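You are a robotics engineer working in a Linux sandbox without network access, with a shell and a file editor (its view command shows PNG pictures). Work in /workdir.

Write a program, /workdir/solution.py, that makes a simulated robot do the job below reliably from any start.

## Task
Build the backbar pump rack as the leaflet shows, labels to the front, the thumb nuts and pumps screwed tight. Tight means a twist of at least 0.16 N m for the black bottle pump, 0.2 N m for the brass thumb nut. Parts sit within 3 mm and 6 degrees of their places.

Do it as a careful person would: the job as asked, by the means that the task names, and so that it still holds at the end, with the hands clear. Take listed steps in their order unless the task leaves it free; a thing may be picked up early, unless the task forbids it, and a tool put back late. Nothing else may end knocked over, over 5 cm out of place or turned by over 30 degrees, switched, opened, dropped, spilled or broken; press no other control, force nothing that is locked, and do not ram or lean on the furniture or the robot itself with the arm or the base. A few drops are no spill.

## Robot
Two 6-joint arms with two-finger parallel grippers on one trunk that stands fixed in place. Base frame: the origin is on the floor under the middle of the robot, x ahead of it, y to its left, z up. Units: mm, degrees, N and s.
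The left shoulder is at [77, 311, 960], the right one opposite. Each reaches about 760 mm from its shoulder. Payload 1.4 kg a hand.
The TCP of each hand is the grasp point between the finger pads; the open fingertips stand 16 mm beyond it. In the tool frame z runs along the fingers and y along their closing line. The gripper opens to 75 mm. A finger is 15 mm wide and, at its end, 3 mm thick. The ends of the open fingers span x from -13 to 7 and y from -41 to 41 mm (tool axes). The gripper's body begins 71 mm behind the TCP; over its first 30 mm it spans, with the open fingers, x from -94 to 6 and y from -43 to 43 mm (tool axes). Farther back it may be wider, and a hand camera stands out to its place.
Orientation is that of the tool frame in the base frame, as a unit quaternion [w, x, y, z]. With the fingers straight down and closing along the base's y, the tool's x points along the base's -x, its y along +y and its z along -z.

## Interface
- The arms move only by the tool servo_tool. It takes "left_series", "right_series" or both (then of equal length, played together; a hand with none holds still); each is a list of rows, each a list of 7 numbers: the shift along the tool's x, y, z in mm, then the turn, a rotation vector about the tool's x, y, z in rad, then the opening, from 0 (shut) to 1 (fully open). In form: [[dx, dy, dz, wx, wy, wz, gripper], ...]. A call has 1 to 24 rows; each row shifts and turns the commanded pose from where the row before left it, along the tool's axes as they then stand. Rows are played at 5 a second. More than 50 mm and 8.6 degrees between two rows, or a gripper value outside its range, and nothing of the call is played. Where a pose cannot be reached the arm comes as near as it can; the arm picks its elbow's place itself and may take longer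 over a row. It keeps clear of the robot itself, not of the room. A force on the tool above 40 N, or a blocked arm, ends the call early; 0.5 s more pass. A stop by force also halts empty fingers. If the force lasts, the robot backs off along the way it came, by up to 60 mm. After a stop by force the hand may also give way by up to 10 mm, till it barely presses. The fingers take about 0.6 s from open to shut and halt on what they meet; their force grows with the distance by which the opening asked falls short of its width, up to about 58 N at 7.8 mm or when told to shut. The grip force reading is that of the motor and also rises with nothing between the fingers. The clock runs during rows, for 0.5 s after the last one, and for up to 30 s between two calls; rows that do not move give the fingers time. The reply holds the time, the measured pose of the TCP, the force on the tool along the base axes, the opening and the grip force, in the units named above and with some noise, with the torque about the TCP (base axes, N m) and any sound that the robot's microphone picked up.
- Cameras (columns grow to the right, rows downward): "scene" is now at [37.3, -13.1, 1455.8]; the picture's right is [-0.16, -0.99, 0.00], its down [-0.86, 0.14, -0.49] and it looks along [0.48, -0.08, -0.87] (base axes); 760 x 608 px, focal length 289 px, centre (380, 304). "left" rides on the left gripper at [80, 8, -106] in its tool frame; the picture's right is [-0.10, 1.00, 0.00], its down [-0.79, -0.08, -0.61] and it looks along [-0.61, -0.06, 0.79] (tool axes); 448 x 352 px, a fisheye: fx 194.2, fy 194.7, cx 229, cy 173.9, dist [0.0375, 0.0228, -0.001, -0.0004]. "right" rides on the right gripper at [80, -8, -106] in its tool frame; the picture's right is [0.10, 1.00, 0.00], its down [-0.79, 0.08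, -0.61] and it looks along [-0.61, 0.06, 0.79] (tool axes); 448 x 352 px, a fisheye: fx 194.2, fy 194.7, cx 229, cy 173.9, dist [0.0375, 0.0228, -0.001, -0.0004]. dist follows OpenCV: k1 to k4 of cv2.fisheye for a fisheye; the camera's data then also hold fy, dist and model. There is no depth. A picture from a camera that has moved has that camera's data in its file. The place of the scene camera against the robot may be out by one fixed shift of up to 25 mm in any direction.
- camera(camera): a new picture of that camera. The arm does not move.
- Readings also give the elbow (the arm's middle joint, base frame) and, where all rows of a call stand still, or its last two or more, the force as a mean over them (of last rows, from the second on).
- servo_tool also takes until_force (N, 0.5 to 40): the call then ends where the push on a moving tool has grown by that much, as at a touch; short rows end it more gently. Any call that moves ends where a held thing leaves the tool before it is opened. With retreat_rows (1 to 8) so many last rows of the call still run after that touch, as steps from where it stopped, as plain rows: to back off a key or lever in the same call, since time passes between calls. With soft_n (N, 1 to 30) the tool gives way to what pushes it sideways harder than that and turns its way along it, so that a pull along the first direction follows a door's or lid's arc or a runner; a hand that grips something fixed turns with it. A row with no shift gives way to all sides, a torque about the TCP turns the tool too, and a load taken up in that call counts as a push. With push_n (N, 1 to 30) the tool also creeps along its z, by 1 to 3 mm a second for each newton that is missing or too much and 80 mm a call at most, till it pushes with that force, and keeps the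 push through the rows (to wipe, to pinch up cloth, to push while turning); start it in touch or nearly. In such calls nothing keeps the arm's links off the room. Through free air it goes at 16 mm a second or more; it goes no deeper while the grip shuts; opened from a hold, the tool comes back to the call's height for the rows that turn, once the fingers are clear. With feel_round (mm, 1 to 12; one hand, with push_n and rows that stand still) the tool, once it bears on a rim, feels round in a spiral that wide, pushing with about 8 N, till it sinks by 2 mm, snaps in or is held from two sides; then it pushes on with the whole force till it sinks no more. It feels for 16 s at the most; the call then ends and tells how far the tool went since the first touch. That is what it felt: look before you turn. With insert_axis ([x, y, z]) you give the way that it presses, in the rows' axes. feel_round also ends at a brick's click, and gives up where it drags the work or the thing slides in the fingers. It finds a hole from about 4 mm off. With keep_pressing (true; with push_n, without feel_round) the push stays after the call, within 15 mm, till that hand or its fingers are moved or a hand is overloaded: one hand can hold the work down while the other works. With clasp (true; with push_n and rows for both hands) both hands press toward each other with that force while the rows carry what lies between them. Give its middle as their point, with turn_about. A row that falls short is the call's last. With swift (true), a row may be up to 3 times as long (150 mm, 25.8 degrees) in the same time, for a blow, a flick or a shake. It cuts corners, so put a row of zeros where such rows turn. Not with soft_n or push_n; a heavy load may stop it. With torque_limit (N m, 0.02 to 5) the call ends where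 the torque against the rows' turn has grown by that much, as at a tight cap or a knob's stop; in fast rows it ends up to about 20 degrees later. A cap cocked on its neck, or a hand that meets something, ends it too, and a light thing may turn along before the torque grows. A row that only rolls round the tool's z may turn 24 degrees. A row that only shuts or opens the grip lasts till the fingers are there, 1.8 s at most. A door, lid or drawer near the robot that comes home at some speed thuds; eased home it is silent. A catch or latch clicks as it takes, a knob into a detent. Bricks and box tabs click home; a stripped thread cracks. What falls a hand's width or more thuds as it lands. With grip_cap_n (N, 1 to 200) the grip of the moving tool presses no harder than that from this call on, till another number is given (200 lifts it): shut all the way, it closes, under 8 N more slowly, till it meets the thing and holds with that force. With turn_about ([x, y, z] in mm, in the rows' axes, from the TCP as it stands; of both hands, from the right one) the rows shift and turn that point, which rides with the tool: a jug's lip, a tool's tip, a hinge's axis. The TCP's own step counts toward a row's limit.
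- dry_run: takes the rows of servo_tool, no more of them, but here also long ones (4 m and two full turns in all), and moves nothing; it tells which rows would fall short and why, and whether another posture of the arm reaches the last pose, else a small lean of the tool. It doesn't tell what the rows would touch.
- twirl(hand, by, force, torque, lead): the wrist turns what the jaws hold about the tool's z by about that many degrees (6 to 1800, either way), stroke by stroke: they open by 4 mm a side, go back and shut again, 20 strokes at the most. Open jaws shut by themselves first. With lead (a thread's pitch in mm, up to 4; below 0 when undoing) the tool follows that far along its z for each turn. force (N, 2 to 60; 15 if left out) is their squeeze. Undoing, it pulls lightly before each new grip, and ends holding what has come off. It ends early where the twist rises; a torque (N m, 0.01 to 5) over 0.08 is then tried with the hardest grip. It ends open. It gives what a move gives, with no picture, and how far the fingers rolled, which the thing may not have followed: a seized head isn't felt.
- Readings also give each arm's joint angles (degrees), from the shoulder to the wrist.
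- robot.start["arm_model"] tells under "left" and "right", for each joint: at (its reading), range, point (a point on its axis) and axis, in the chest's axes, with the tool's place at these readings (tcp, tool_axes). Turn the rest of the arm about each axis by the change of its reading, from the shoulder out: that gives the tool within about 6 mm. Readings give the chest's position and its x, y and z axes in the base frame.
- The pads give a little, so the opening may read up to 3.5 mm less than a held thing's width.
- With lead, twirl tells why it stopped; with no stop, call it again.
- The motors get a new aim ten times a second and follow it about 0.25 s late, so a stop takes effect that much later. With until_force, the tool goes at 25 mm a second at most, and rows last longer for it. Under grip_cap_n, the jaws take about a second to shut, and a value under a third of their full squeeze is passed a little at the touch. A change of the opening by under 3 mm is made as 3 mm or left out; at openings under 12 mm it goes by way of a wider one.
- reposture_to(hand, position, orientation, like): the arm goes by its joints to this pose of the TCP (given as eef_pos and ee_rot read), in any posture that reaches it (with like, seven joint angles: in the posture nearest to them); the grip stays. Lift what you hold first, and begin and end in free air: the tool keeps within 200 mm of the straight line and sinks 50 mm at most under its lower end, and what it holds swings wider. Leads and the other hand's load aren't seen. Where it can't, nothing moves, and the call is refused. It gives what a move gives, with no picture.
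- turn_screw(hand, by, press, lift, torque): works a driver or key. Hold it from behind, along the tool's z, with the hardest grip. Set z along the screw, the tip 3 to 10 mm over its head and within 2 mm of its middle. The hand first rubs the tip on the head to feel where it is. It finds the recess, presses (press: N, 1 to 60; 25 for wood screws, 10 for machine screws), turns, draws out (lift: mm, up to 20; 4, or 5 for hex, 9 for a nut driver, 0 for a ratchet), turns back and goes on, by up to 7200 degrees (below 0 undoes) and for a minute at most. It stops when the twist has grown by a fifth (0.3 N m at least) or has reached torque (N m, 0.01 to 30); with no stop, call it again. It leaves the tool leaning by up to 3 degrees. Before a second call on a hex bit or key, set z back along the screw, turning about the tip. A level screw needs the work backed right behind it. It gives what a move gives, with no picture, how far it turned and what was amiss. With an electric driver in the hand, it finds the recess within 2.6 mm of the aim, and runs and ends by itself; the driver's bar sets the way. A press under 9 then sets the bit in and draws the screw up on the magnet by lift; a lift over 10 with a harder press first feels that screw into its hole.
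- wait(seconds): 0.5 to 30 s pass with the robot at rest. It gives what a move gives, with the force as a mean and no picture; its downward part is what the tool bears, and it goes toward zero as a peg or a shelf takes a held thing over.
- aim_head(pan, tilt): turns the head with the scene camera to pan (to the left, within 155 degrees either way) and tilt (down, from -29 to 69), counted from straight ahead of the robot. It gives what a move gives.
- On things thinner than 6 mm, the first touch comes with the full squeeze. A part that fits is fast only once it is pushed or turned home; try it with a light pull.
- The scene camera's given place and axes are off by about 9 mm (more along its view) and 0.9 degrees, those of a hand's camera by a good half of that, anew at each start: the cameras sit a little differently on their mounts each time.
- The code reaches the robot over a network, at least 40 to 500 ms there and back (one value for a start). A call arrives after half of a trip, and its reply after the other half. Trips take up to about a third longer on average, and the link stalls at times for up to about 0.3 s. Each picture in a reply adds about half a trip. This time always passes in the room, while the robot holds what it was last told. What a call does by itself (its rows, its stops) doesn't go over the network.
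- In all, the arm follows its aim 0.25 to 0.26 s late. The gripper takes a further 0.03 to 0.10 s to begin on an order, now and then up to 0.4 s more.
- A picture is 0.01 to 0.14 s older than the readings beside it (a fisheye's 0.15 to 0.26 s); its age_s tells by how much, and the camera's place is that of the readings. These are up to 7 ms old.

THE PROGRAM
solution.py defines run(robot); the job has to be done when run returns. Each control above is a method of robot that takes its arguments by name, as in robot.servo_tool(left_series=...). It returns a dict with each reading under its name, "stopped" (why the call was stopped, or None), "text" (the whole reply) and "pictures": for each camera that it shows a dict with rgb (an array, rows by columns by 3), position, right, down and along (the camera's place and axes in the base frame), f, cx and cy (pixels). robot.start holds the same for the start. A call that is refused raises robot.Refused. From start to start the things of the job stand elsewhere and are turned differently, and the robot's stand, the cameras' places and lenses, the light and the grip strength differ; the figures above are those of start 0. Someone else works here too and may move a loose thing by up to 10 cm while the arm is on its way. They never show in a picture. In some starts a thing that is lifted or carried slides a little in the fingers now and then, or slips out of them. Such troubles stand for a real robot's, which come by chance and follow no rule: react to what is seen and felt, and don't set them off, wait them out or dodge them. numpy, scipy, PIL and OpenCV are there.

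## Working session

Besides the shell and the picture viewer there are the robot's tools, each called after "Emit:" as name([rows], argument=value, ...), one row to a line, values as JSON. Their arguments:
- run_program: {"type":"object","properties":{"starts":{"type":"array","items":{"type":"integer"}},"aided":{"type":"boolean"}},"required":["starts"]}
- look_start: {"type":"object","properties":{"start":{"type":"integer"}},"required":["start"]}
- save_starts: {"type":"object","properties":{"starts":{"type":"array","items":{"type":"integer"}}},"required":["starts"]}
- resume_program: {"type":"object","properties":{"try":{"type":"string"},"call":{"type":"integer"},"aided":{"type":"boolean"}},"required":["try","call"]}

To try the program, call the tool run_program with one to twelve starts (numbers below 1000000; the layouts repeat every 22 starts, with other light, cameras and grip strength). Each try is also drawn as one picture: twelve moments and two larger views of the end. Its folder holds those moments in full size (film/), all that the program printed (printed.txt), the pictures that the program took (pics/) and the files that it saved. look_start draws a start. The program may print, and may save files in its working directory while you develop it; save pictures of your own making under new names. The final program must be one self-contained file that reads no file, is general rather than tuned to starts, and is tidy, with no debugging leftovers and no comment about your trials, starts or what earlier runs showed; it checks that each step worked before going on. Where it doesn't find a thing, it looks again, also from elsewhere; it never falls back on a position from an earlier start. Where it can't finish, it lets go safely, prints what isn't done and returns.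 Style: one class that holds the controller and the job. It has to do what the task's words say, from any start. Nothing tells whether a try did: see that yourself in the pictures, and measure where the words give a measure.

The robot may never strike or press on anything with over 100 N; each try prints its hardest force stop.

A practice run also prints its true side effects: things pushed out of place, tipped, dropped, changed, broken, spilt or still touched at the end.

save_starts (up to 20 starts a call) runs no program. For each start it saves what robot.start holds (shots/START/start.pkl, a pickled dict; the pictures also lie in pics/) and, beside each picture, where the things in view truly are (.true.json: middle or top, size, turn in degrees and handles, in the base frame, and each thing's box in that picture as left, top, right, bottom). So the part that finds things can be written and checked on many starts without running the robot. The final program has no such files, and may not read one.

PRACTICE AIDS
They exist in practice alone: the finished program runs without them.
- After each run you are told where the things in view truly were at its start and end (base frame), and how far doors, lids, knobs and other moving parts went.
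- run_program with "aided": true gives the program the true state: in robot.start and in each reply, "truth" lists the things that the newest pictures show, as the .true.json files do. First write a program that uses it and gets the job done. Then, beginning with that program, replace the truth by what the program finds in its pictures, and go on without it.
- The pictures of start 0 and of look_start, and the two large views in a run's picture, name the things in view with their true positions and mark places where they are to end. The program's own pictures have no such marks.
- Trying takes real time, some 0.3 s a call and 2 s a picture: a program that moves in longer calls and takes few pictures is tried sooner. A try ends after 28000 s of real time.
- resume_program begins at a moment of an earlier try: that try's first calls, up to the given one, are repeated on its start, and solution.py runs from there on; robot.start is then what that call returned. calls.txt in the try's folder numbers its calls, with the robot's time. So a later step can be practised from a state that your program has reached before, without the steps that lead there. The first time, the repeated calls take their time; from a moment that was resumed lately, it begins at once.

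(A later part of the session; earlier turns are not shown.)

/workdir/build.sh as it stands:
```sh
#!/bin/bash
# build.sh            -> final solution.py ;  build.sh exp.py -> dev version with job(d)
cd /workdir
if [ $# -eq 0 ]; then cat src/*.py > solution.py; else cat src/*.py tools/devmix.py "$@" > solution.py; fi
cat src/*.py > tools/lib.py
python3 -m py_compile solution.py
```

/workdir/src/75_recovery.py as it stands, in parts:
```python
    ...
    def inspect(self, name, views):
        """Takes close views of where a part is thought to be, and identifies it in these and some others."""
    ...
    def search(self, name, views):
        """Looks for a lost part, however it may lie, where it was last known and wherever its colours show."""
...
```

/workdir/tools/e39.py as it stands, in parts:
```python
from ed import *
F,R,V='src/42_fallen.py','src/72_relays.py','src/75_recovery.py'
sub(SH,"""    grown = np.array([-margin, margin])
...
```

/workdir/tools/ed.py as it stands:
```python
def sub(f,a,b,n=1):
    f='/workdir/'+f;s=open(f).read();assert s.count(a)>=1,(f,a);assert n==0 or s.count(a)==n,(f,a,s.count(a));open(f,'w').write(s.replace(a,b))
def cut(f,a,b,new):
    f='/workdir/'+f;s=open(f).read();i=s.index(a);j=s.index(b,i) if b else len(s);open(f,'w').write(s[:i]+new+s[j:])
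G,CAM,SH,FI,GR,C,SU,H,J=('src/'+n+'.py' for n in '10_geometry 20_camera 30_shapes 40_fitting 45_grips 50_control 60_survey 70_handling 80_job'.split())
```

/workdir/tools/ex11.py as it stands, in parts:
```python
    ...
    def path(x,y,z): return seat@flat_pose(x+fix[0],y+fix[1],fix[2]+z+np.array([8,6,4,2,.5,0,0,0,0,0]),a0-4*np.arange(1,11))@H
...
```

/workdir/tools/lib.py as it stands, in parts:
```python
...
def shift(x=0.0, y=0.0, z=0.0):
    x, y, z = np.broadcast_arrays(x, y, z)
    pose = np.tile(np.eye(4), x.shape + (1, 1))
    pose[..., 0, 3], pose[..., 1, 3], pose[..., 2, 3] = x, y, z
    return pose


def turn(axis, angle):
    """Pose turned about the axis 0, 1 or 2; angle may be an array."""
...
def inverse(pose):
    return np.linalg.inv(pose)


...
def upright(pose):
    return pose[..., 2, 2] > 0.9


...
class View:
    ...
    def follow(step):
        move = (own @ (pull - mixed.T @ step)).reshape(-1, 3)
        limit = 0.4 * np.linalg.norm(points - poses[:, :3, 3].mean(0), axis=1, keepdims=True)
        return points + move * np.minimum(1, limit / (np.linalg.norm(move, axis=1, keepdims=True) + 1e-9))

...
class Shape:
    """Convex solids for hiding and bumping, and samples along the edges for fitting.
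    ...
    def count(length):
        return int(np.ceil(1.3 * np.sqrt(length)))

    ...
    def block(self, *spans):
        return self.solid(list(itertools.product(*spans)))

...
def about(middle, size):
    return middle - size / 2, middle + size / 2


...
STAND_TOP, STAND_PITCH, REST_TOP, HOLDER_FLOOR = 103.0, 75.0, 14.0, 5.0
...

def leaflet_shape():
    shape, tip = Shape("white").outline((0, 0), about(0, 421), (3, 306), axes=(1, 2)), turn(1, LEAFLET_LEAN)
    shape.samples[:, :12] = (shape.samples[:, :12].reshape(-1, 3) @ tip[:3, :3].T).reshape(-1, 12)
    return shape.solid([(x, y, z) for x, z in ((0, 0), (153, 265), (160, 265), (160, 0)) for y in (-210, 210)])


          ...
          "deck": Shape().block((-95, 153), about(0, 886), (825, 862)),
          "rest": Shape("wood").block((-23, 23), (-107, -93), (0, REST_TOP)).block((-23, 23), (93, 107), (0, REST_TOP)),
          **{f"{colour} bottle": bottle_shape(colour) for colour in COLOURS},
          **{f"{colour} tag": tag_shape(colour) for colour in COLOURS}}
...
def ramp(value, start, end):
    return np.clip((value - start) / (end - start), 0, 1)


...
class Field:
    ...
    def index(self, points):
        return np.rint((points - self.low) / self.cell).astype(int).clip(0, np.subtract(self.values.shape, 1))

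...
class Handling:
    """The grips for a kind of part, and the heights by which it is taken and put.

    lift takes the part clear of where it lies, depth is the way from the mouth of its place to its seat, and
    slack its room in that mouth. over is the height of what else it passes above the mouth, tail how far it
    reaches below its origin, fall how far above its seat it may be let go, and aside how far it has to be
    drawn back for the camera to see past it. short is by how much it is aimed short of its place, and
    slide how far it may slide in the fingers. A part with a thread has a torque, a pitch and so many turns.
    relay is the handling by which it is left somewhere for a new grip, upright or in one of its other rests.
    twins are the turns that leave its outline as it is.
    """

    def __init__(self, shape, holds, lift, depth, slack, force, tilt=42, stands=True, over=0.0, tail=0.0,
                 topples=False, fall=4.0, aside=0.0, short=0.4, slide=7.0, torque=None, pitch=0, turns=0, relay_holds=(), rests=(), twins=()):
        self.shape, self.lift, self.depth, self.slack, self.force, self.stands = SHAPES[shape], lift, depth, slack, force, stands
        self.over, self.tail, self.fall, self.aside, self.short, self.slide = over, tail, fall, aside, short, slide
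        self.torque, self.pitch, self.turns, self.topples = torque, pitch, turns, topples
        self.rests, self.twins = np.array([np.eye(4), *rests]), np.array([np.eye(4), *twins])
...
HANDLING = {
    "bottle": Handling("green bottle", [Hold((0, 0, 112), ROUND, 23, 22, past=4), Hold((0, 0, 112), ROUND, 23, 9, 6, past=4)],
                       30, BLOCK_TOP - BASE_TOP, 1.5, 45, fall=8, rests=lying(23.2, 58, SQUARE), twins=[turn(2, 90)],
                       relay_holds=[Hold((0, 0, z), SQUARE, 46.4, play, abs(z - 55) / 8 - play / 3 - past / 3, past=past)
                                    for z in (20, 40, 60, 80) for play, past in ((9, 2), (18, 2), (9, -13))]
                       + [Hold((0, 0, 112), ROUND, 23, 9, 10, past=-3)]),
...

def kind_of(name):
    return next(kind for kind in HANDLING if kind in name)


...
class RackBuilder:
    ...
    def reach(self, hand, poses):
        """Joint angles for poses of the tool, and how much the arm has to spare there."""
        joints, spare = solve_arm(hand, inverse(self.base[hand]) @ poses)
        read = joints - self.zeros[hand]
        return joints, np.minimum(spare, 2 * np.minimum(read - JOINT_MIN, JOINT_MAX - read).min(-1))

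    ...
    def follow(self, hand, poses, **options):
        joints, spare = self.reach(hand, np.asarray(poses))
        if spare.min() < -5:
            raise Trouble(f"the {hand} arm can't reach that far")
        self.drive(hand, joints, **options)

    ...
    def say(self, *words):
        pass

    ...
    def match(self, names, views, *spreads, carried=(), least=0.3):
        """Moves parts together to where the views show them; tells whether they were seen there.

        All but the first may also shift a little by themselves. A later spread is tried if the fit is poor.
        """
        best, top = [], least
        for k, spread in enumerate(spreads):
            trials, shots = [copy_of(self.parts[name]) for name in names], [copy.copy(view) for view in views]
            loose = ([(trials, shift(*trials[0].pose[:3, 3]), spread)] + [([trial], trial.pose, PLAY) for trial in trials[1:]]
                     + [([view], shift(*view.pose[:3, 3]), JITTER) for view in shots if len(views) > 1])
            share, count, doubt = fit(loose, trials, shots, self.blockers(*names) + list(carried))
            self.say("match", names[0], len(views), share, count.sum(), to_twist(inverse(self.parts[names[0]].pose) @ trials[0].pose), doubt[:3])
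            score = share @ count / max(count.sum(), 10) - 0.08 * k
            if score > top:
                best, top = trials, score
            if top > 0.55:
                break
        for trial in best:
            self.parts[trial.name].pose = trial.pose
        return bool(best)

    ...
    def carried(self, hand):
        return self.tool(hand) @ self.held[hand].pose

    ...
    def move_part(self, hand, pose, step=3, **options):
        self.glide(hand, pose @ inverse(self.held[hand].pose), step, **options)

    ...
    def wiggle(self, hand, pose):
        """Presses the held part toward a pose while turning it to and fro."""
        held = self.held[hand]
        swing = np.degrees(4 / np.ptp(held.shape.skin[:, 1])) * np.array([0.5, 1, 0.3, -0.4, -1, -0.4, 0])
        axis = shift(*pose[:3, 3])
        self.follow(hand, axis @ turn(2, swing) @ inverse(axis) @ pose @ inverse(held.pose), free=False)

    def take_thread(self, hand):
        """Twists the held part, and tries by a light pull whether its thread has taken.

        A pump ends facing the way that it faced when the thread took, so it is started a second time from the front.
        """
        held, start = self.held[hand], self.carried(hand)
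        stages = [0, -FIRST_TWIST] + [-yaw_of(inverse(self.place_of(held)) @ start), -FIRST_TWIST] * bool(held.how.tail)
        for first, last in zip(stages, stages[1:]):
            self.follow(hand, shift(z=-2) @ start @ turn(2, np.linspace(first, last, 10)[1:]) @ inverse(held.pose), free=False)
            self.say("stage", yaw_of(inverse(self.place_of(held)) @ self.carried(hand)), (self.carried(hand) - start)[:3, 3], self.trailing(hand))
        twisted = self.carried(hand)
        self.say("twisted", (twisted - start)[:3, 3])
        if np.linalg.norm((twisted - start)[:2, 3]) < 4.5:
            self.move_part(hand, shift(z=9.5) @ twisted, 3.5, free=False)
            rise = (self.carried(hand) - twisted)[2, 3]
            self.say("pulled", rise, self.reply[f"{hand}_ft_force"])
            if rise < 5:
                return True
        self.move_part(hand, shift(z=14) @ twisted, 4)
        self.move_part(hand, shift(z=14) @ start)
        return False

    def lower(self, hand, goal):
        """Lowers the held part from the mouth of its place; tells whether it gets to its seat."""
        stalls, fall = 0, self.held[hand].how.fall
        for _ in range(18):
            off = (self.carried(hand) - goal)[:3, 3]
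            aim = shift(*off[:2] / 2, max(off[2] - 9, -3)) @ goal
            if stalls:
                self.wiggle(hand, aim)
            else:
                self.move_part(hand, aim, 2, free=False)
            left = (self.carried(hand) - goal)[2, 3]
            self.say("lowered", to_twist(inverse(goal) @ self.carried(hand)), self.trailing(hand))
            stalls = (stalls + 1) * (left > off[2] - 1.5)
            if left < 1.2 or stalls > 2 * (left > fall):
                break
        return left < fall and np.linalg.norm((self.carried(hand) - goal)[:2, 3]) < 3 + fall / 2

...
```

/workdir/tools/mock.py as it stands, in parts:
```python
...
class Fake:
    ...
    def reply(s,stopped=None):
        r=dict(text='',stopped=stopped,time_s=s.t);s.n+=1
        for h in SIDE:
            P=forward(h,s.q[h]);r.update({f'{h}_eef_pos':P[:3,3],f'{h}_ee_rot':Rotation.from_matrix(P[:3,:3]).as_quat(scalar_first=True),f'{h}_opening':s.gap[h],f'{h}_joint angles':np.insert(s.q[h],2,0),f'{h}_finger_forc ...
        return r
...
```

```bash
cd /workdir && cat src/72_relays* src/75_recovery* src/80_job*
```

```text
    # -------------------------------------------------------------- leaving a part for a new grip

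    def room_round(self, name):
        return room_field(self.others(name), (*self.area[0] - 100, 0), (*self.area[1] + 100, 200), 12)

    def free_spots(self, name):
        """Some spots on the table, well apart, with much room round them and near a shoulder."""
        low, high = self.area + [[20], [-20]]
        spots = grid(np.arange(low[0], high[0], 15), np.arange(low[1], high[1], 15), 0)
        planes = np.concatenate([part.planes() for part in self.others(name)])
        room = np.min([((spots + z * Z) @ planes[..., :3].transpose(0, 2, 1) - planes[:, None, :, 3]).max(2).min(0) for z in (4, 16, 100)], 0)
        away = np.min([np.linalg.norm(spots - apply(self.base[hand], shoulder(hand)) * [1, 1, 0], axis=1) for hand in SIDE], 0)
        worth, chosen = np.where(room > 24, np.minimum(room, 90) - np.abs(away - 400) / 5, -np.inf), []
        while len(chosen) < 12 and np.isfinite(worth.max()):
            chosen.append(spots[worth.argmax()])
            worth[np.linalg.norm(spots - chosen[-1], axis=1) < 65] = -np.inf
        return [shift(*spot) for spot in chosen]

    def rest_poses(self, name, rests, room):
        """Poses in which a part could be left with room round it; a pump stands only in a hole of the stand."""
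        how, poses = HANDLING[kind_of(name)], []
        spots = self.free_spots(name) + [self.parts["rack"].pose @ shift(PAN_X, y, BASE_TOP) for y in (-45, 0, 45)]
        holes = [self.parts["stand"].pose @ shift(x * STAND_PITCH, 0, STAND_TOP) for x in (-1, 0, 1)]
        for rest in rests:
            body = how.shape.skin[apply(rest, how.shape.skin)[:, 2] > -1]
            for spot in holes if how.tail and upright(rest) else spots:
                turned = spot @ turn(2, ROUND[::4]) @ rest
                points = apply(shift(z=12) @ turned, body)
                on_table = np.all((points[..., :2] > self.area[0] - 20) & (points[..., :2] < self.area[1] + 20), (1, 2))
                poses += list(turned[on_table & (np.minimum(room.at(points), room.at(points - 8 * Z) + 7).min(1) > 7.5)])
        return np.reshape(poses, (-1, 4, 4))

    def rough_ease(self, poses, how, room):
        """For each pose of a part, each hand and each grip, about how well the hand gets there; -inf where it doesn't."""
        ease = np.full((len(poses), len(SIDE), len(how.grips)), -np.inf, np.float32)
        skins = apply(how.grips, np.array([gripper_shape(round(opening), 2).skin for opening in how.openings])).astype(np.float32)
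        above_table = {}
        for (i, pose), (j, hand) in itertools.product(enumerate(poses), enumerate(SIDE)):
            rest = pose[2].round(3).tobytes()
            if rest not in above_table:
                above_table[rest] = np.flatnonzero(how.from_above(pose) & (skins @ pose[2, :3] + pose[2, 3] > -1.5).all(1))
            rows = above_table[rest]
            tools = pose @ how.grips[rows]
            worth = self.ease(hand, np.stack([tools, shift(z=15) @ tools @ shift(z=-25), shift(z=how.rise(pose)) @ tools], 1), [0])[0]
            rows, worth = rows[np.isfinite(worth)], worth[np.isfinite(worth)]
            points = apply(pose, skins[rows])
            gap = np.minimum(room.at(points), points[..., 2] - 2).min(1)
            worth += room.at(points + 7 * Z).min(1).clip(None, 8) / 2 - 4 - GRAZING_COST * (gap < -1.5)
            ease[i, j, rows[gap > -4.5]] = worth[gap > -4.5]
        return ease

    def plan_relay(self, parts, goals, how, direct):
        """A plan that leaves one of some like parts where it is easiest to get on to a goal, and that pose.

        What each pose is worth is reckoned roughly, from the goals backward over up to three more relays.
        """
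        relay, best, top = how.relay, None, direct.worth + 6 if direct else -np.inf
        for part in parts:
            room = self.room_round(part.name)
            stops = self.rest_poses(part.name, how.rests[:1] if upright(part.pose) else how.rests[how.topples:], room)
            ready = upright(stops) | (not how.stands)
            worth, there = np.full(len(stops), -np.inf), self.rough_ease(stops, relay, room)
            last = self.rough_ease(shift(z=how.depth) @ goals, how, room).max(0) - how.penalties + 10
            worth[ready] = (self.rough_ease(stops[ready], how, room) + last).max((1, 2))
            for _ in range(3 * bool(len(stops))):
                onward = (there + worth[:, None, None]).max(0) - relay.penalties - RELAY_COST
                worth = np.maximum(worth, (there + onward).max((1, 2)))
            here = self.rough_ease([part.pose], relay, room) - relay.penalties - [self.staleness(part.name, hand, relay.grips) for hand in SIDE]
            total, found = worth + (there + here).max((1, 2)) / 2, 0
            for k in [k for k in np.argsort(-total)[:40] if np.isfinite(total[k])]:
                first = found < 6 and self.plan([part], stops[[k]], relay)
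                if first:
                    second = ready[k] and self.plan([Part(part.name, part.shape, stops[k])], goals, how)
                    value = max(second.worth if second else -np.inf, worth[k] - RELAY_COST) + min(first.worth, 4) / 2 - 2
                    found += 1
                    if value > top:
                        best, top = (first, stops[k]), value
        self.say("relay", top, best and to_twist(best[1]))
        return best

    def plan_rescue(self, part):
        """A plan that takes a part out of a tight spot and lets go of it, turned as it is, where there is room; and that pose."""
        relay, room, points = HANDLING[kind_of(part.name)].relay, self.room_round(part.name), apply(part.pose, part.shape.skin)
        stops = self.rest_poses(part.name, [shift(*-points.mean(0)[:2], 6 - points[:, 2].min()) @ part.pose], room)
        ease = (self.rough_ease(stops, relay, room) + self.rough_ease([part.pose], relay, room)).max((1, 2))
        ease += np.minimum(np.linalg.norm(apply(stops, part.shape.skin).mean(1) - points.mean(0), axis=1), 80) / 4
        plans = ((self.plan([part], stops[[k]], relay), stops[k]) for k in np.argsort(-ease)[:12] if np.isfinite(ease[k]))
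        return next((pair for pair in plans if pair[0]), None)

    def put_away(self, hand):
        """Puts what the hand holds back where it stood, or else leaves it wherever that is easiest."""
        held, room = self.held[hand], self.room_round(None)
        how = copy.copy(HANDLING[kind_of(held.name)].relay)
        how.grips, how.openings, how.closing = inverse(held.pose)[None], [held.opening], np.ones(1, bool)
        poses = np.r_[[held.source], self.rest_poses(held.name, how.rests, room)]
        worth = self.rough_ease(poses, how, room)[:, list(SIDE).index(hand), 0] + 8 * upright(poses)
        worth[0] += 6 if lean_of(held.source) < 3 else -10
        self.set_down(hand, poses[worth.argmax()])

    # -------------------------------------------------------------- finding a part again

    def search_box(self, name, views, low, high, cell):
        """Fields over a box that tell where a part's colours show and where there is room for it."""
        shape, known = SHAPES[name.rstrip(" 123")], [part for part in self.others(name) if part.shape.colour]
        fields = {s.colour: colour_field(views, s.colour, known, low, high, cell) for s in (shape, shape.trim) if s}
        room = fields["room"] = room_field(known, np.subtract(low, 12), high, 30)
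        room.values = np.minimum(room.values, room.points[..., 2])
        return shape, fields

    def trace(self, name, views, last):
        """The pose round a last one at which a long, flat part has most of its edges in the views, and what share."""
        shape, blockers, spot, trials = SHAPES[name], self.blockers(name), last[:3, 3] * [1, 1, 0], []
        views = sorted((v for v in views if v.inside(v.project(spot), 30) and not hidden(spot[None], v.pose[:3, 3], v.blind)[0]),
                       key=lambda view: np.linalg.norm(view.pose[:3, 3] - spot))[:4]
        for x, y, yaw in np.random.default_rng(0).normal(size=(200, 3)) * [45, 45, 20]:
            part = Part(name, shape, shift(x, y) @ flat_pose(*spot[:2], 12, yaw_of(last) + yaw))
            for spread, rounds in (((14, 20, 7, 4, 5, 5), 2), ((3, 4, 2, 1, 1, 1), 1)):
                (share,), (count,), _ = fit([([part], part.pose, spread)], [part], views, blockers, rounds)
            trials.append((share * np.sqrt(count), part.pose, share))
        return max(trials, key=lambda trial: trial[0])[1:]

    def sightings(self, name, views, last):
        """A few poses, far apart, at which the views suggest a part; first those round its last pose."""
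        (low, high), near = self.area + [[-50, -200], [100, 200]], last[:2, 3]
        if name in ("keeper", "pan", "grate"):
            pose, share = self.trace(name, views, last)
            if share > 0.55:
                yield pose
        for reach in (190, 1000):
            shape, fields = self.search_box(name, views, (*np.maximum(low, near - reach), -4), (*np.minimum(high, near + reach), 165), 4)
            field = fields[shape.colour]
            for _ in range(2):
                score, pose = likely_poses(shape, fields, SIX_WAYS, 2)[0]
                self.say("sighting", name, score, to_twist(pose))
                if score > 0.08:
                    yield pose
                field.values[room_field([Part(name, shape, pose)], field.low, field.points[-1, -1, -1] + 1, 20).values < 20] = 0.1

    def identify(self, name, views):
        """Finds how a part lies near where it is thought to be; tells whether the views bear that out."""
        part, blockers = self.parts[name], self.blockers(name)
        inner, planes = shell(part.shape)[0], np.concatenate([p.planes() for p in blockers])
        spot, size = apply(part.pose, inner.mean(0)), np.linalg.norm(part.shape.skin - inner.mean(0), axis=1).max()

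        def flaws(view):
            covered = hidden(apply(part.pose, inner), view.pose[:3, 3], np.r_[planes, view.blind], own=True).mean()
            return abs(np.log(np.linalg.norm(view.pose[:3, 3] - spot) / (1.5 * size + 70))) + 2 * covered

        views = sorted((view for view in views if view.inside(view.project(spot))), key=flaws)[:9]
        shape, fields = self.search_box(name, views, np.maximum(spot - size - 20, (-1e3, -1e3, -2)), spot + size + 20, 2 + (size > 60))
        swing, pivot = 140 / np.hypot(*np.ptp(shape.skin, axis=0)[[[1, 0, 0], [2, 2, 1]]]), shift(*shape.bounds[0].mean(0))

        def trial(pose):
            pieces = [Part(name, s, pose) for s in (shape, shape.trim) if s]
            for spread in (2.5, 1):
                loose = (pieces, pieces[0].pose @ shift(*inner.mean(0)), spread * np.r_[1, 1, 1, swing])
                share, count, _ = fit([loose], pieces, views[:5], blockers, 2)
            share, score = share @ count / max(count.sum(), 10), contrast(shape, fields, pieces[0].pose[None])[0]
            skin = apply(pieces[0].pose, shape.skin)
            resting = ramp(skin[:, 2].min(), -12, -4) * (1 - 0.4 * ramp(abs(min(skin[:, 2].min(), depth_in(skin, planes[:-1]))), 1.5, 4))
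            return resting * share * np.sqrt(count.sum() * (max(score, 0) + 0.1)), share, score, pieces[0].pose

        def ranked(poses):
            return sorted(map(trial, poses), key=lambda found: -found[0])

        self.first = trials = ranked([part.pose] + [pose for _, pose in likely_poses(shape, fields, SIX_WAYS, 3)[:12]])
        alike = pivot @ turn(0, np.array([0, 180]))[:, None] @ turn(2, np.array([0, 90])) @ inverse(pivot)
        self.trials = trials = ranked(pose for found in trials[:3] for pose in found[3] @ alike.reshape(-1, 4, 4))
        _, share, score, pose = trials[0]
        self.say("identified", name, share, score, to_twist(pose))
        if share > 0.6 or share > 0.33 + size / 1500 and score > 0.1:
            part.pose = pose
            self.orient(part, views)
            return True
        return False

    def orient(self, part, views):
        """Settles what an outline leaves open: which way a nozzle or a print faces, and whether the part lies flat."""
        how = HANDLING[kind_of(part.name)]
        if how.tail:
            self.find_turn(part, views[:5], np.arange(0, 360, 22.5))
        self.find_print(part, views)
        rest = max(np.r_[how.rests, SIX_WAYS], key=lambda rest: rest[2, :3] @ part.pose[2, :3])
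        middle, tip = shift(*apply(part.pose, shell(part.shape)[0].mean(0))), np.cross(part.pose[:3, :3] @ rest[2, :3], Z)
        if np.linalg.norm(tip) * np.ptp(part.shape.skin, axis=0).max() < 2.5:
            part.pose = middle @ from_twist(np.r_[0, 0, 0, np.degrees(tip)]) @ inverse(middle) @ part.pose
        part.pose = shift(z=-min(apply(part.pose, part.shape.skin)[:, 2].min(), 0)) @ part.pose

    def inspect(self, name, views):
        """Takes close views of where a part is thought to be, and identifies it in these and some others."""
        part, close = self.parts[name], []
        spot = apply(part.pose, shell(part.shape)[0].mean(0))
        for hand in sorted(SIDE, key=lambda hand: np.linalg.norm(apply(self.base[hand], shoulder(hand)) - spot)):
            toward = spot - apply(self.base[hand], shoulder(hand))
            pose = shift(*spot[:2], max(spot[2], 25) + 15) @ pointing(np.degrees(np.arctan2(toward[1], toward[0])), 35)
            self.use(hand)
            self.opening[hand] = OPEN
            for station in self.viewpoints(hand, name, pose):
                with contextlib.suppress(Trouble):
                    close.append(self.look_from(hand, station))
            if len(close) > 2:
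                break
        views += close
        return self.identify(name, views)

    def search(self, name, views):
        """Looks for a lost part, however it may lie, where it was last known and wherever its colours show."""
        shape, last = SHAPES[name.rstrip(" 123")], self.lost[name]
        stood = [part.pose for part in [self.parts.pop(name, None)] if part]
        for pose in itertools.chain(stood, self.sightings(name, views, last)):
            self.parts[name] = Part(name, shape, pose)
            if self.inspect(name, views):
                del self.lost[name]
                self.wanted = None if self.wanted == name else self.wanted
                return
            del self.parts[name]

    # -------------------------------------------------------------- the job

    def fetch(self, names, host, seats):
        """Picks one of some like parts up by a grip that suits a seat, if need be after leaving it elsewhere for a new grip."""
        how, goals = HANDLING[kind_of(names[0])], self.parts[host].pose @ seats
        for relays in range(6):
            parts = [self.parts[name] for name in names if name in self.parts]
            if not parts:
                raise Trouble(f"the {names[0]} is not in sight")
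            parts = [part for part in parts if lean_of(part.pose) > 8] or parts
            plan = self.plan([part for part in parts if upright(part.pose) or not how.stands], goals, how)
            poor = plan is None or plan.worth < (-3 if how.stands else -12) - 3 * relays
            relay = poor and self.plan_relay(parts, goals, how, plan)
            relay = relay or not plan and self.plan_rescue(parts[0])
            if not relay:
                break
            first, spot = relay
            names, fallen = [first.name], not upright(self.parts[first.name].pose)
            self.take(first)
            self.set_down(first.hand, spot)
            if fallen and not self.inspect(first.name, []):
                raise Trouble(f"the {first.name} is not where it was left")
        if relay or plan is None:
            raise Trouble(f"no grip takes the {names[0]} to its place")
        self.take(plan)
        self.held[plan.hand].host, self.held[plan.hand].seat = host, seats[plan.goal]
        return plan.hand

    def place(self, hand, seat):
        """Sets the held part in its place and lets go of it."""
        part = self.held[hand]
        self.put(hand)
        self.release(hand)
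        part.seat, part.to_go = seat, max(360 * part.how.turns - FIRST_TWIST, 0)
        self.built.append(part.name)
        self.withdraw(hand)
        if not part.how.torque:
            part.pose = self.place_of(part)
            if not self.seated(part.name, [self.sight(hand, part.host)]):
                raise Trouble(f"the {part.name} doesn't sit in its place")

    def build(self, names, host, seats):
        """One step of the leaflet. After a trouble it goes on with a part that is still held well, or else looks the table over."""
        names, how = [name for name in names if name not in self.built], HANDLING[kind_of(names[0])]
        for attempt in range(10):
            try:
                hand = next((h for h in SIDE if attempt % 2 and self.holds(h) and self.held[h].seat is not None and not self.has_slid(h)), None)
                if hand:
                    self.lift_clear(hand)
                elif attempt:
                    self.recover(names, attempt)
                if not any(name in self.built for name in names):
                    self.place(hand or self.fetch(names, host, seats), seats[0])
                if how.torque:
                    self.screw(self.built[-1])
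                return
            except Trouble as trouble:
                self.say("TROUBLE", trouble)
                self.mark(f"trouble {len(self.built)} {attempt}")
                last = trouble
        raise last

    def free_hand(self, hand):
        """Puts away what the hand still holds, and parks it."""
        held = self.held[hand]
        if self.holds(hand):
            self.lift_clear(hand)
            self.put_away(hand)
        elif np.abs(self.joints(hand) - PARKED).max() > 6:
            if held:
                self.lost[held.name], self.held[hand] = self.carried(hand), None
            if self.opening[hand] == 0:
                self.drive(hand, [self.joints(hand)] * 2, False, openings=[0, min(self.gap(hand) + 14, OPEN)])
            here, behind = clearance(self.riding(hand), self.tool(hand) @ shift(z=np.array([0, -30])), self.obstacles(hand))
            if here < 12 and behind > min(here, 5) - 2:
                with contextlib.suppress(Trouble):
                    self.withdraw(hand)
        self.opening[hand] = self.gap(hand)
        self.park(hand)

    def find_again(self, names, views):
        """Looks for a part that has been moved but still stands; the other parts named have gone with it."""
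        part, riders = self.parts[names[0]], [self.parts.pop(name) for name in names[1:]]
        for height, reach in itertools.product((part.pose[2, 3], 0), (140, 260)):
            with contextlib.suppress(Trouble):
                self.find(part.name, views, height, part.pose[:2, 3], (reach, reach), least=0.06)
                break
        for rider in riders:
            rider.pose, self.parts[rider.name] = self.parts[part.name].pose @ inverse(part.pose) @ rider.pose, rider
        return self.parts[part.name] is not part

    def recover(self, names, attempt):
        """Frees the hands and finds everything anew; the named parts are those of the step that is under way."""
        for hand in SIDE:
            self.free_hand(hand)
        views = [view for hand in SIDE for view in self.take_tour(hand, 8 * (attempt % 3 - 1))]
        if not self.match(self.built, views, (3, 3, 1, 0.1, 0.1, 1), (12, 12, 1, 0.1, 0.1, 5), least=0.45):
            self.find_again(self.built, views)
        self.match(["holder"], views, (2, 2, 0.5, 0, 0, 1.5), (15, 15, 0.5, 0, 0, 8))
        for name in names:
            if name in self.built and not self.parts[name].how.torque and not self.seated(name, views):
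                self.built.remove(name)
        for name in [n for n in self.parts if n not in self.built and any(kind in n for kind in HANDLING)]:
            if not (self.match([name], views, (2, 2, 1, 0.2, 0.2, 2)) or not self.lost and self.find_again([name], views)):
                self.lost[name] = self.parts[name].pose
        for name in sorted(self.lost, key=lambda name: list(HANDLING).index(kind_of(name))):
            self.search(name, views)
        if self.wanted in self.parts and self.wanted not in self.built:
            self.inspect(self.wanted, views)

    def run(self):
        steps, trouble = assembly_steps(), None
        try:
            self.survey()
            while steps:
                self.build(*steps[0])
                del steps[0]
        except Trouble as error:
            trouble = error
        for hand, _ in itertools.product(SIDE if self.parts else (), range(2)):
            with contextlib.suppress(Trouble):
                self.free_hand(hand)
        if trouble:
            print(f"Stopped: {trouble}. Not done: {', '.join(names[0].rstrip(' 1') for names, _, _ in steps)}.")
        else:
            print("The rack is built.")


def run(robot):
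    RackBuilder(robot).run()
```

```bash
cd /workdir && cat tools/ed.py && cat tools/devmix.py && cat tools/full1.py && cat tools/drop3.py
```

```text
def sub(f,a,b,n=1):
    f='/workdir/'+f;s=open(f).read();assert s.count(a)>=1,(f,a);assert n==0 or s.count(a)==n,(f,a,s.count(a));open(f,'w').write(s.replace(a,b))
def cut(f,a,b,new):
    f='/workdir/'+f;s=open(f).read();i=s.index(a);j=s.index(b,i) if b else len(s);open(f,'w').write(s[:i]+new+s[j:])
G,CAM,SH,FI,GR,C,SU,H,J=('src/'+n+'.py' for n in '10_geometry 20_camera 30_shapes 40_fitting 45_grips 50_control 60_survey 70_handling 80_job'.split())


import pickle, time, traceback, os, glob
np.set_printoptions(precision=2, suppress=True, linewidth=170)
class Spy:
    """dev only: records every call"""
    def __init__(s, robot):
        s.r=robot; s.start=robot.start; s.Refused=robot.Refused; s.n=0; s.calls=[]; s.truth=robot.start.get('truth'); s.t=0
    def __getattr__(s, name):
        def f(**kw):
            r=getattr(s.r,name)(**kw); s.n+=1
            if r.get('truth'): s.truth=r['truth']
            s.t=r.get('time_s',s.t)
            s.calls.append((s.n,name,kw,{k:v for k,v in r.items() if k not in('pictures','text','truth')}))
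            extra=[l[:200] for l in r['text'].split('\n') if name!='camera' and l.strip() and not l.startswith(('time_s','left_','right_','chest','head pan')) and 'joints allow' not in l]
            if r.get('stopped') or extra: log('   [call',s.n,'stopped:',r.get('stopped'),extra,']')
            return r
        return f
LOG=[None];T0=time.time()
def log(*a):
    if LOG[0] is None: LOG[0]=open('log.txt','w')
    print(*[x.round(2) if isinstance(x,np.ndarray) else round(float(x),2) if isinstance(x,(float,np.floating)) else x for x in a],file=LOG[0],flush=True)
def slim(v):
    return {k:(cv2.imencode('.png',x)[1] if k=='rgb' else copy.deepcopy(x)) for k,x in v.__dict__.items()}
def fat(d):
    v=View.__new__(View);v.__dict__.update(d);v.rgb=cv2.imdecode(d['rgb'],1);return v
class Dev(RackBuilder):
    def __init__(s, robot):
        s.views=[]; s.marks={}; s.drives=[]; s.live=[]; spy=Spy(robot)
        if 'left' not in (spy.start.get('pictures') or {}) or 'right' not in spy.start['pictures']:
            old=pickle.load(open('/workdir/shots/0/start.pkl','rb'));spy.start={**old,**spy.start,'pictures':old['pictures']}
        super().__init__(spy)
    def look(s, *a, **k):
        v=super().look(*a, **k); s.note(v); return v
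    def note(s,v):
        v.call=s.robot.n; v.truth=s.robot.truth; s.views.append(slim(v)); s.live.append(v) if not s.parts else None
    def note_drive(s,hand,path,run,side,free):
        s.drives.append((s.robot.n,hand,s.read_joints(hand),s.trailing(hand),run,side,free,s.friction[hand].edges.copy(),np.array(path),s.joints(hand),s.held[hand] and s.held[hand].name))
    def say(s,*w): log('%d %.0f'%(s.robot.n,s.robot.t),*w)
    def mark(s,name,/,**k):
        s.marks[name]=(s.robot.n,s.getstate(),k);log('MARK',name,'call',s.robot.n)
    def restore(s,run,name):
        L=pickle.load(open(f'/workdir/runs/{run}/log.pkl','rb'));n,S,k=L['marks'][name];s.setstate(S);s.robot.n=n;return k
    def true(s,name):
        return [t for t in s.robot.truth if name in t['name']]
    PEEK=False
    def truly(s,name):
        if not (s.robot.truth and s.PEEK): return ''
        h=next((h for h in SIDE if s.held[h]),None) or max(SIDE,key=lambda h:np.abs(s.joints(h)-PARKED).max())
        s.look(h);return s.tru(name)
    MID={'nut':(0,0,6.3),'pump':(-5.6,0,-27),'bottle':(0,0,61.3),'keeper':(0,0,2.3),'pan':(0,0,7.8),'grate':(0,0,12.3),'tag':(0,0,18),'rack':(0,0,61)}
    def pick(s,name,pose):
        w=name.split();key={'nut':'thumb nut','pump':'bottle pump','keeper':'keeper','rack':'pump rack','pan':'drip pan'}.get(w[0],w[0]);kind=w[-1]
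        T=[t for t in s.true(key) if kind.isdigit() or kind in t['name']]
        at=apply(inverse(s.base['left']),pose[:3,3])
        return min(T,key=lambda t:np.linalg.norm(t['centre']-at)) if T else None
    def where(s,name):
        h=next((h for h in SIDE if s.held[h] and s.held[h].name==name),None)
        return s.carried(h) if h else s.parts[name].pose
    def tru(s,name):
        if not s.robot.truth: return ''
        t=s.pick(name,s.where(name));return t and '<%d %d %d y%d t%d>'%(*t['centre'],t['yaw'],t['tilt'])
    def judge(s,hand):
        """true minus estimated place of the held part against the rack"""
        if not (s.robot.truth and s.held[hand]): return
        n=s.held[hand].name;t=s.pick(n,s.carried(hand));r=s.pick('rack',s.parts['rack'].pose)
        if not(t and r): return
        R=flat_pose(*(r['centre']-61*Z),r['yaw']+90);e=inverse(s.parts['rack'].pose)@s.carried(hand)
        log('   ERR',n,(apply(inverse(R),t['centre'])-apply(e,s.MID[kind_of(n)])).round(1),'tilt',t['tilt'],round(lean_of(e),1),'az',round(wrap(yaw_of(s.tool(hand))+180)),'rack',r['centre'],r['yaw'])
    def inspect(s,name,views):
        ok=super().inspect(name,views);p=s.parts[name].pose
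        log('INSPECT',name,ok,'at',apply(p,s.MID[kind_of(name)]).round(),'base',apply(inverse(s.base['left'])@p,s.MID[kind_of(name)]).round(),'lean',round(lean_of(p)),s.robot.truth and s.tru(name))
        return ok
    def save(s):
        pickle.dump(dict(views=[slim(v) for v in s.live]+s.views[len(s.live):],drives=s.drives,calls=s.robot.calls,state=s.getstate(),marks=s.marks),open('log.pkl','wb'))
    def getstate(s):
        st={k:x for k,x in s.__dict__.items() if k not in('robot','reply','views','live','drives','marks','parts','held','trials','first') and not callable(x)}
        st['tried']=[tuple(p) for p in s.tried]
        st['friction']={h:f.__dict__ for h,f in s.friction.items()}
        enc=lambda p:p and {**p.__dict__,'how':None,'shape':next(k for k,x in SHAPES.items() if x is p.shape)}
        return copy.deepcopy((st,{k:enc(p) for k,p in s.parts.items()},{k:enc(p) for k,p in s.held.items()},{k:x for k,x in s.reply.items() if k not in('pictures','text')}))
    def setstate(s,S):
        def dec(d):
            if not d: return None
            p=Part.__new__(Part);p.__dict__.update(d);p.shape=SHAPES[d['shape']];p.how=next((HANDLING[k] for k in HANDLING if k in p.name),None);return p
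        s.built=['rack'];fr=s.friction;s.__dict__.update(S[0]);[fr[h].__dict__.update(f) for h,f in S[0].get('friction',{}).items()];s.friction=fr;s.tried=[Plan(*p) for p in S[0].get('tried',[]) if len(p)==len(Plan._fields)];s.parts={k:dec(d) for k,d in S[1].items() if k!='table'};s.held={k:dec(d) for k,d in S[2].items()};s.reply=S[3]
import resource,re
def START():
    import json
    T=json.load(open('/workdir/tools/starts.json'));k=min(T,key=lambda k:np.linalg.norm(np.subtract(T[k],FIRST[0])))
    return int(k) if np.linalg.norm(np.subtract(T[k],FIRST[0]))<2 else -1
FIRST=[None]
def run(robot):
    FIRST[0]=robot.start['left_eef_pos']
    d=Dev(robot)
    try: job(d)
    finally: d.save(); log('cpu',time.process_time(),'robot',d.robot.t,'calls',d.robot.n,'rss',resource.getrusage(0).ru_maxrss//1000,'wall',time.time()-T0)
CAP=2500
class Capped(BaseException): pass
_play=Dev.play
def play(d,*a,**k):
    if d.robot.t>CAP: raise Capped()
    return _play(d,*a,**k)
Dev.play=play
def job(d,first=0):
    try:
        if not d.parts: d.survey();d.mark('surveyed')
        failed=0
        for k,(names,host,seats) in enumerate(assembly_steps()):
            if k<first or host not in d.built or (k in (4,5) and 'keeper' not in d.built): continue
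            log('=== STEP',k,names);d.mark(f'step {k}')
            try:
                d.build(names,host,seats);name=d.built[-1]
                log('DONE',round(d.robot.t),name,to_twist(inverse(d.parts[host].pose@seats[0])@d.parts[name].pose),d.tru(name),d.tru(host))
            except Exception as t:
                log('FAILED',t if isinstance(t,Trouble) else traceback.format_exc());failed+=1
                if failed>1: return
                try: d.recover([],0)
                except Exception as t: log('FAILED recover',traceback.format_exc());return
            d.save() if k%4==3 else 0
        for h in SIDE: d.free_hand(h)
        print('built',len(d.built)-1,'in',round(d.robot.t))
    except Capped: log('CAPPED');print('capped')
import random
CAP=1900
class Capped(BaseException): pass
class GiveUp(BaseException): pass
_play,_put,_recover=Dev.play,Dev.put,Dev.recover
def play(d,*a,**k):
    if d.robot.t>CAP: raise Capped()
    return _play(d,*a,**k)
def put(d,hand):
    if not d.inject: return _put(d,hand)
    d.inject-=1;held=d.held[hand];drive=d.drive
    def cut(h,path,*a,**k):
        del d.drive
        n=len(path);i=RND.randint(max(n//8,1),n-1);op=np.where(np.arange(n)>=i,held.width+14,0)[:min(i+3,n)]
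        log('DROP',held.name,'row',i,'of',n,'at',(d.tool(h,path[i])@held.pose)[:3,3])
        try: drive(h,path[:len(op)],openings=op)
        except Trouble as t: log('  ',t)
        d.set_opening(h,held.width+14);d.set_opening(h,0)
        raise Stopped('dropped on purpose')
    d.drive=cut
    try: _put(d,hand)
    finally: d.__dict__.pop('drive',None)
def recover(d,names,attempt):
    if attempt>6: raise GiveUp()
    _recover(d,names,attempt);d.mark(f'recovered {len(d.built)} {attempt}')
Dev.play,Dev.put,Dev.recover,Dev.screw=play,put,recover,lambda d,name:None
RND=random.Random()
def steps(d,todo,drops):
    S=assembly_steps()
    for k in todo:
        names,host,seats=S[k]
        if host not in d.built or (k in (4,5) and 'keeper' not in d.built): continue
        log('=== STEP',k,names);d.mark(f'step {k}');d.inject=drops.get(k,0)
        try:
            d.build(names,host,seats);name=d.built[-1]
            log('DONE',round(d.robot.t),name,d.tru(name),d.tru(host))
        except (Exception,GiveUp) as t:
            log('FAILED',t if isinstance(t,(Trouble,GiveUp)) else traceback.format_exc())
            for h in SIDE:
                try: d.free_hand(h)
                except Exception as t: log('FAILED free',traceback.format_exc());return
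            d.lost.clear();d.wanted=None
        d.save()
def job(d):
    RND.seed(round(FIRST[0][0]*1000+FIRST[0][1]*10)+SEED)
    try:
        d.survey();d.mark('surveyed');n=START()
        steps(d,range(4),{3:1} if n in KEEPER else {})
        if n in NUTS: steps(d,[4,5],{4:2,5:3})
        Dev.take_thread=lambda d,h:True
        if n in PUMPS: steps(d,[6,7,8],{6:2,7:2,8:2})
        if n in PANS: steps(d,[9,10],{9:1,10:1})
        else: steps(d,[9,10],{})
        steps(d,[11,12,13],{11:2,12:2,13:2})
    except Capped: log('CAPPED')
SEED=1;NUTS=(4,9,11,13,17);PUMPS=(6,12,19);PANS=(10,15);KEEPER=(6,9,20)
```

```bash
cd /workdir && cat tools/mock.py; ls tools runs | head -300 | tr '\n' ' '; nproc; free -g; df -h /workdir
```

```text
"""offline smoke test: ideal arms with a friction band, vision stubbed, random faults"""
from p1 import *
import lib,traceback
START=pickle.load(open('/workdir/shots/0/start.pkl','rb'))
class Fake:
    class Refused(Exception): pass
    def __init__(s,rng):
        s.start=START;s.rng=rng;s.t=0;s.n=0
        s.q={h:np.delete(START[f'{h}_joint angles'],2).astype(float) for h in SIDE};s.aim={h:forward(h,s.q[h]) for h in SIDE};s.gap=dict.fromkeys(SIDE,75.);s.stuck=False
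    def reply(s,stopped=None):
        r=dict(text='',stopped=stopped,time_s=s.t);s.n+=1
        for h in SIDE:
            P=forward(h,s.q[h]);r.update({f'{h}_eef_pos':P[:3,3],f'{h}_ee_rot':Rotation.from_matrix(P[:3,:3]).as_quat(scalar_first=True),f'{h}_opening':s.gap[h],f'{h}_joint angles':np.insert(s.q[h],2,0),f'{h}_finger_force':0,f'{h}_ft_force':np.zeros(3),f'{h}_wrist_torque':np.zeros(3)})
        return r
    def camera(s,camera): s.t+=.4;return dict(pictures=START['pictures'])
    def reposture_to(s,hand,position,orientation):
        P=shift(*position);P[:3,:3]=Rotation.from_quat(orientation,scalar_first=True).as_matrix();s.aim[hand]=P;s.t+=1;return s.reply()
    def servo_tool(s,**k):
        h='left' if 'left_series' in k else 'right';rows=k[h+'_series'];assert 0<len(rows)<=24;d=s.d
        fn=[f.name for f in traceback.extract_stack()];s.t+=.2*len(rows)+.7
        for r in rows:
            assert np.linalg.norm(r[:3])<=50*(3 if k.get('swift') else 1) and 0<=r[6]<=1
            s.aim[h]=s.aim[h]@from_twist(np.r_[r[:3],np.degrees(r[3:6])]);c=solve_arm(h,s.aim[h])[0]
            hold='take_thread' in fn and fn[-6]=='move_part' and s.n%5
            if not hold: s.q[h]=np.clip(s.q[h],c-FRICTION[1],c-FRICTION[0])
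            if r[6]>0: s.gap[h]=75*r[6]
            elif not d.held[h]: s.gap[h]=(d.tried[-1].width or HANDLING[kind_of(d.built[-1])].widths[0]) if s.rng.random()>FAULT else 0
        if 'torque_limit' in k and d.parts[d.built[-1]].to_go<20: return s.reply('stopped by torque')
        if d.held[h] and s.rng.random()<FAULT/10: s.gap[h]=0;return s.reply('held thing left the tool')
        return s.reply()
FAULT=float(sys.argv[1])
class M(RackBuilder):
    def say(s,*w):
        if w[0] in VERB: print(s.robot.n,round(s.robot.t),*[np.round(x,1) if isinstance(x,(float,np.ndarray)) else x for x in w],flush=True)
    def tru(s,n): return ''
    def survey(s):
        d,F=layout(s.L);s.base=d.base;s.parts=d.parts;s.mark_area()
        for h in SIDE: s.swing(h,PARKED);s.resync(h)
    def identify(s,name,views): return s.robot.rng.random()>FAULT
    def sightings(s,name,views,near): yield s.__dict__.get('old',{}).get(name,near)
    def take(s,plan): s.__dict__.setdefault('old',{})[plan.name]=s.parts[plan.name].pose;super().take(plan)
    def find(s,name,*a,**k):
        if s.robot.rng.random()<.3: raise Trouble('nf')
    def build(s,*a): super().build(*a);print('built',s.built[-1],round(s.robot.t),s.robot.n,flush=True)
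lib.print_shown=lambda *a:0;lib.colour_shown=lambda *a:0
VERB=sys.argv[2].split(',')
for L in map(int,sys.argv[3:]):
    rng=np.random.default_rng(L)
    def fit(loose,parts,views,*a,**k):
        x=0.1 if rng.random()<FAULT else .8;return np.full(len(parts),x),np.full(len(parts),50),np.zeros(6)
    lib.fit=fit
    R=Fake(rng);d=R.d=M(R);d.L=L;d.run()
runs: 002_start1 004_start13 005_start1 005_start13 005_start8 006_start1 006_start13 007_start13 008_start13 009_start13 010_start7 011_start0 011_start18 011_start5 012_start0 012_start1 013_start0 013_start1 013_start18 014_start18 015_start18 016_start1 017_start1 018_start1 019_start1 020_start1 021_start1 022_start1 023_start1 024_start1 025_start1 026_start1 027_start1 027_start18 027_start2 027_start3 027_start4 027_start7 028_start0 028_start1 028_start2 028_start3 028_start4 028_start5 028_start6 028_start7 029_start1 029_start2 030_start1 031_start1 031_start2 031_start5 032_start0 032_start1 032_start2 032_start3 032_start5 032_start7 033_start13 034_start0 034_start1 034_start10 034_start12 034_start13 034_start16 034_start18 034_start2 034_start21 034_start4 034_start7 034_start9 035_start18 036_start22 036_start23 036_start25 036_start27 036_start29 036_start32 036_start34 036_start35 036_start37 036_start39 036_start40 036_start41 037_start0 037_start1 037_start10 037_start11 037_start2 037_start3 037_start4 037_start5 037_start6 037_start7 037_start8 037_start9 038_start0 038_start1 038_start14 038_start16 038_start18 038_start2 038_start3 038_start32 038_start41 038_start5 038_start7 038_start8 039_start10 039_start11 039_start12 039_start13 039_start15 039_start17 039_start19 039_start20 039_start21 039_start4 039_start6 039_start9  tools: b1.py b2.py b3.py b4.py ba.py c1.py c2.py c3.py c4.py c5.py c6.py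 c7.py cam.py cover.py cover2.py cover3.py crop.py dev.py devmix.py dims.py dr.py drop1.py drop2.py drop3.py e1.py e2.py e3.py e39.py e4.py ed.py ex1.py ex10.py ex11.py ex12.py ex13.py ex14.py ex15.py ex16.py ex17.py ex18.py ex19.py ex2.py ex20.py ex3.py ex4.py ex5.py ex6.py ex7.py ex8.py ex9.py exc.py f1.py f2.py f_all.py f_dims.py f_fing.py f_parts.py fr1.py fr10.py fr11.py fr12.py fr13.py fr2.py fr3.py fr4.py fr5.py fr6.py fr7.py fr8.py fr9.py full1.py fv.py g1.py g2.py h1.py h2.py h3.py k1.py k10.py k2.py k3.py k4.py k5.py k6.py k7.py k8.py k9.py kfit.py kin.py kin0.py lay.py lib.py load.py m1.py m2.py m3.py m9.py mock.py mock_old.py mv.py n1.py n2.py n3.py n4.py n5.py n6.py o1.py o2.py o3.py old_shapes.py p1.py p2.py p3.py pk.sh plot.py pu.py q1.py q2.py q3.py q4.py q5.py q6.py recal.py s1.py s2.py s3.py s4.py s5.py s6.py s7.py sheet.py show.py sk.py starts.json t.py t1.py t2.py t3.py t4.py t5.py t6.py tr.py tr2.py var.py 2
               total        used        free      shared  buff/cache   available
Mem:               3           0           3           0           0           3
Swap:              0           0           0
Filesystem      Size  Used Avail Use% Mounted on
/dev/vda        252G   11G   71G  13% /
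```

```bash
cd /workdir && cp -r src old/pre_040 && cat > /tmp/e40.py <<'EOF'
import sys;sys.path.insert(0,'/workdir/tools')
from ed import *
R='src/75_recovery.py'
cut(H,'''        twisted = self.carried(hand)
        self.say("twisted"''','''    def lower(''','''        twisted = self.carried(hand)
        self.say("twisted", (twisted - start)[:3, 3])
        for pull, most in ((9.5, 3), (14, 5.5)):
            self.move_part(hand, shift(z=pull) @ twisted, 3.5, free=False)
            self.say("pulled", pull, (self.carried(hand) - twisted)[2, 3], self.reply[f"{hand}_ft_force"])
            if (self.carried(hand) - twisted)[2, 3] < most and np.linalg.norm((twisted - start)[:2, 3]) < 4.5:
                return True
        self.move_part(hand, shift(z=14) @ start)
        return False

''')
sub(H,'score = share @ count / max(count.sum(), 10) - 0.08 * k','score = (share @ count - 3 * k) / max(count.sum(), 10) - 0.05 * k')
sub(H,'''        self.follow(hand, axis @ turn(2, swing) @ inverse(axis) @ pose @ inverse(held.pose), free=False)
''','''        tools = axis @ turn(2, swing) @ inverse(axis) @ pose @ inverse(held.pose)
        self.follow(hand, tools[(self.reach(hand, tools)[1] > 0) | (swing == 0)], free=False)
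''')
sub(SH,'''          "rest": Shape("wood").block((-23, 23), (-107, -93), (0, REST_TOP)).block((-23, 23), (93, 107), (0, REST_TOP)),
''','''          "rest": rest_shape(),
''')
sub(SH,'''def leaflet_shape():''','''def rest_shape():
    shape = Shape("wood").block(about(0, 16), about(0, 186), (0, 5))
    for side in (-1, 1):
        shape.block(about(0, 46), about(side * 100, 14), (0, REST_TOP))
    return shape


def leaflet_shape():''')
sub(R,'if share > 0.6 or share > 0.33 + size / 1500 and score > 0.1:','if share > 0.6 or share > 0.33 + size / 1500 and score > VIVID[kind_of(name)]:')
sub(R,'(1 - 0.4 * ramp(','(1 - 0.3 * ramp(')
sub(GR,'''def kind_of(name):''','''# How much a part has to stand out by its colour where only some of its edges are seen.
VIVID = {"bottle": 0.25, "keeper": 1.0, "nut": 0.35, "pump": 0.2, "pan": 1.0, "grate": 0.1, "tag": 0.1}


def kind_of(name):''')
sub(GR,'''}


# How much a part''','''}
# How much a part''')
sub(J,'''        for name in sorted(self.lost, key=lambda name: list(HANDLING).index(kind_of(name))):
            self.search(name, views)
        if self.wanted in self.parts and self.wanted not in self.built:
            self.inspect(self.wanted, views)
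''','''        if self.wanted in self.parts and self.wanted not in self.built:
            self.lost[self.wanted] = self.parts[self.wanted].pose
        for name in sorted(self.lost, key=lambda name: list(HANDLING).index(kind_of(name))):
            self.search(name, views)
''')
sub(GR,'''    slide how far it may slide in the fingers. A part with a thread has a torque, a pitch and so many turns.
''','''    slide how far it may slide in the fingers. A part with a thread has a torque, a pitch and so many turns.
    One that stands has to be upright before it is taken to its place; one that topples can't be left upright.
''')
EOF
python3 /tmp/e40.py && ./build.sh && grep -n "stands\|topples" src/*.py
```

```text
src/42_fallen.py:96:    """So many poses for each way of resting, or of leaning near it, at which a shape stands out by its colours."""
src/45_grips.py:21:    One that stands has to be upright before it is taken to its place; one that topples can't be left upright.
src/45_grips.py:26:    def __init__(self, shape, holds, lift, depth, slack, force, tilt=42, stands=True, over=0.0, tail=0.0,
src/45_grips.py:27:                 topples=False, fall=4.0, aside=0.0, short=0.4, slide=7.0, torque=None, pitch=0, turns=0, relay_holds=(), rests=(), twins=()):
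src/45_grips.py:28:        self.shape, self.lift, self.depth, self.slack, self.force, self.stands = SHAPES[shape], lift, depth, slack, force, stands
src/45_grips.py:30:        self.torque, self.pitch, self.turns, self.topples = torque, pitch, turns, topples
src/45_grips.py:83:                       25, STUD_TOP - POST_TOP, 1.1, 50, tilt=35, stands=False,
src/45_grips.py:85:    "nut": Handling("nut", [Hold((0, 0, 12.5), ROUND, 25.5, 16)], 25, STUD_TOP - POST_TOP - PLATE, 1.0, 50, stands=False,
src/45_grips.py:88:    "pump": Handling("pump", [Hold((0, 0, 13.2), ROUND, 32, 16)], 12, NECK_TOP - COLLAR_SEAT, 1.2, 45, stands=False, tail=TUBE,
src/45_grips.py:99:                    25, RAIL_TOP - BASE_TOP, 0.8, 25, stands=False, topples=True, rests=lying(2.3, 18, (0, 180)), twins=flipped(36, 0),
src/60_survey.py:18:        """Looks for a part that stands upright at a height, wherever no other part is."""
src/72_relays.py:21:        """Poses in which a part could be left with room round it; a pump stands only in a hole of the stand."""
src/72_relays.py:61:            stops = self.rest_poses(part.name, how.rests[:1] if upright(part.pose) else how.rests[how.topples:], room)
src/72_relays.py:62:            ready = upright(stops) | (not how.stands)
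src/80_job.py:12:            plan = self.plan([part for part in parts if upright(part.pose) or not how.stands], goals, how)
src/80_job.py:13:            poor = plan is None or plan.worth < (-3 if how.stands else -12) - 3 * relays
src/80_job.py:83:        """Looks for a part that has been moved but still stands; the other parts named have gone with it."""
```

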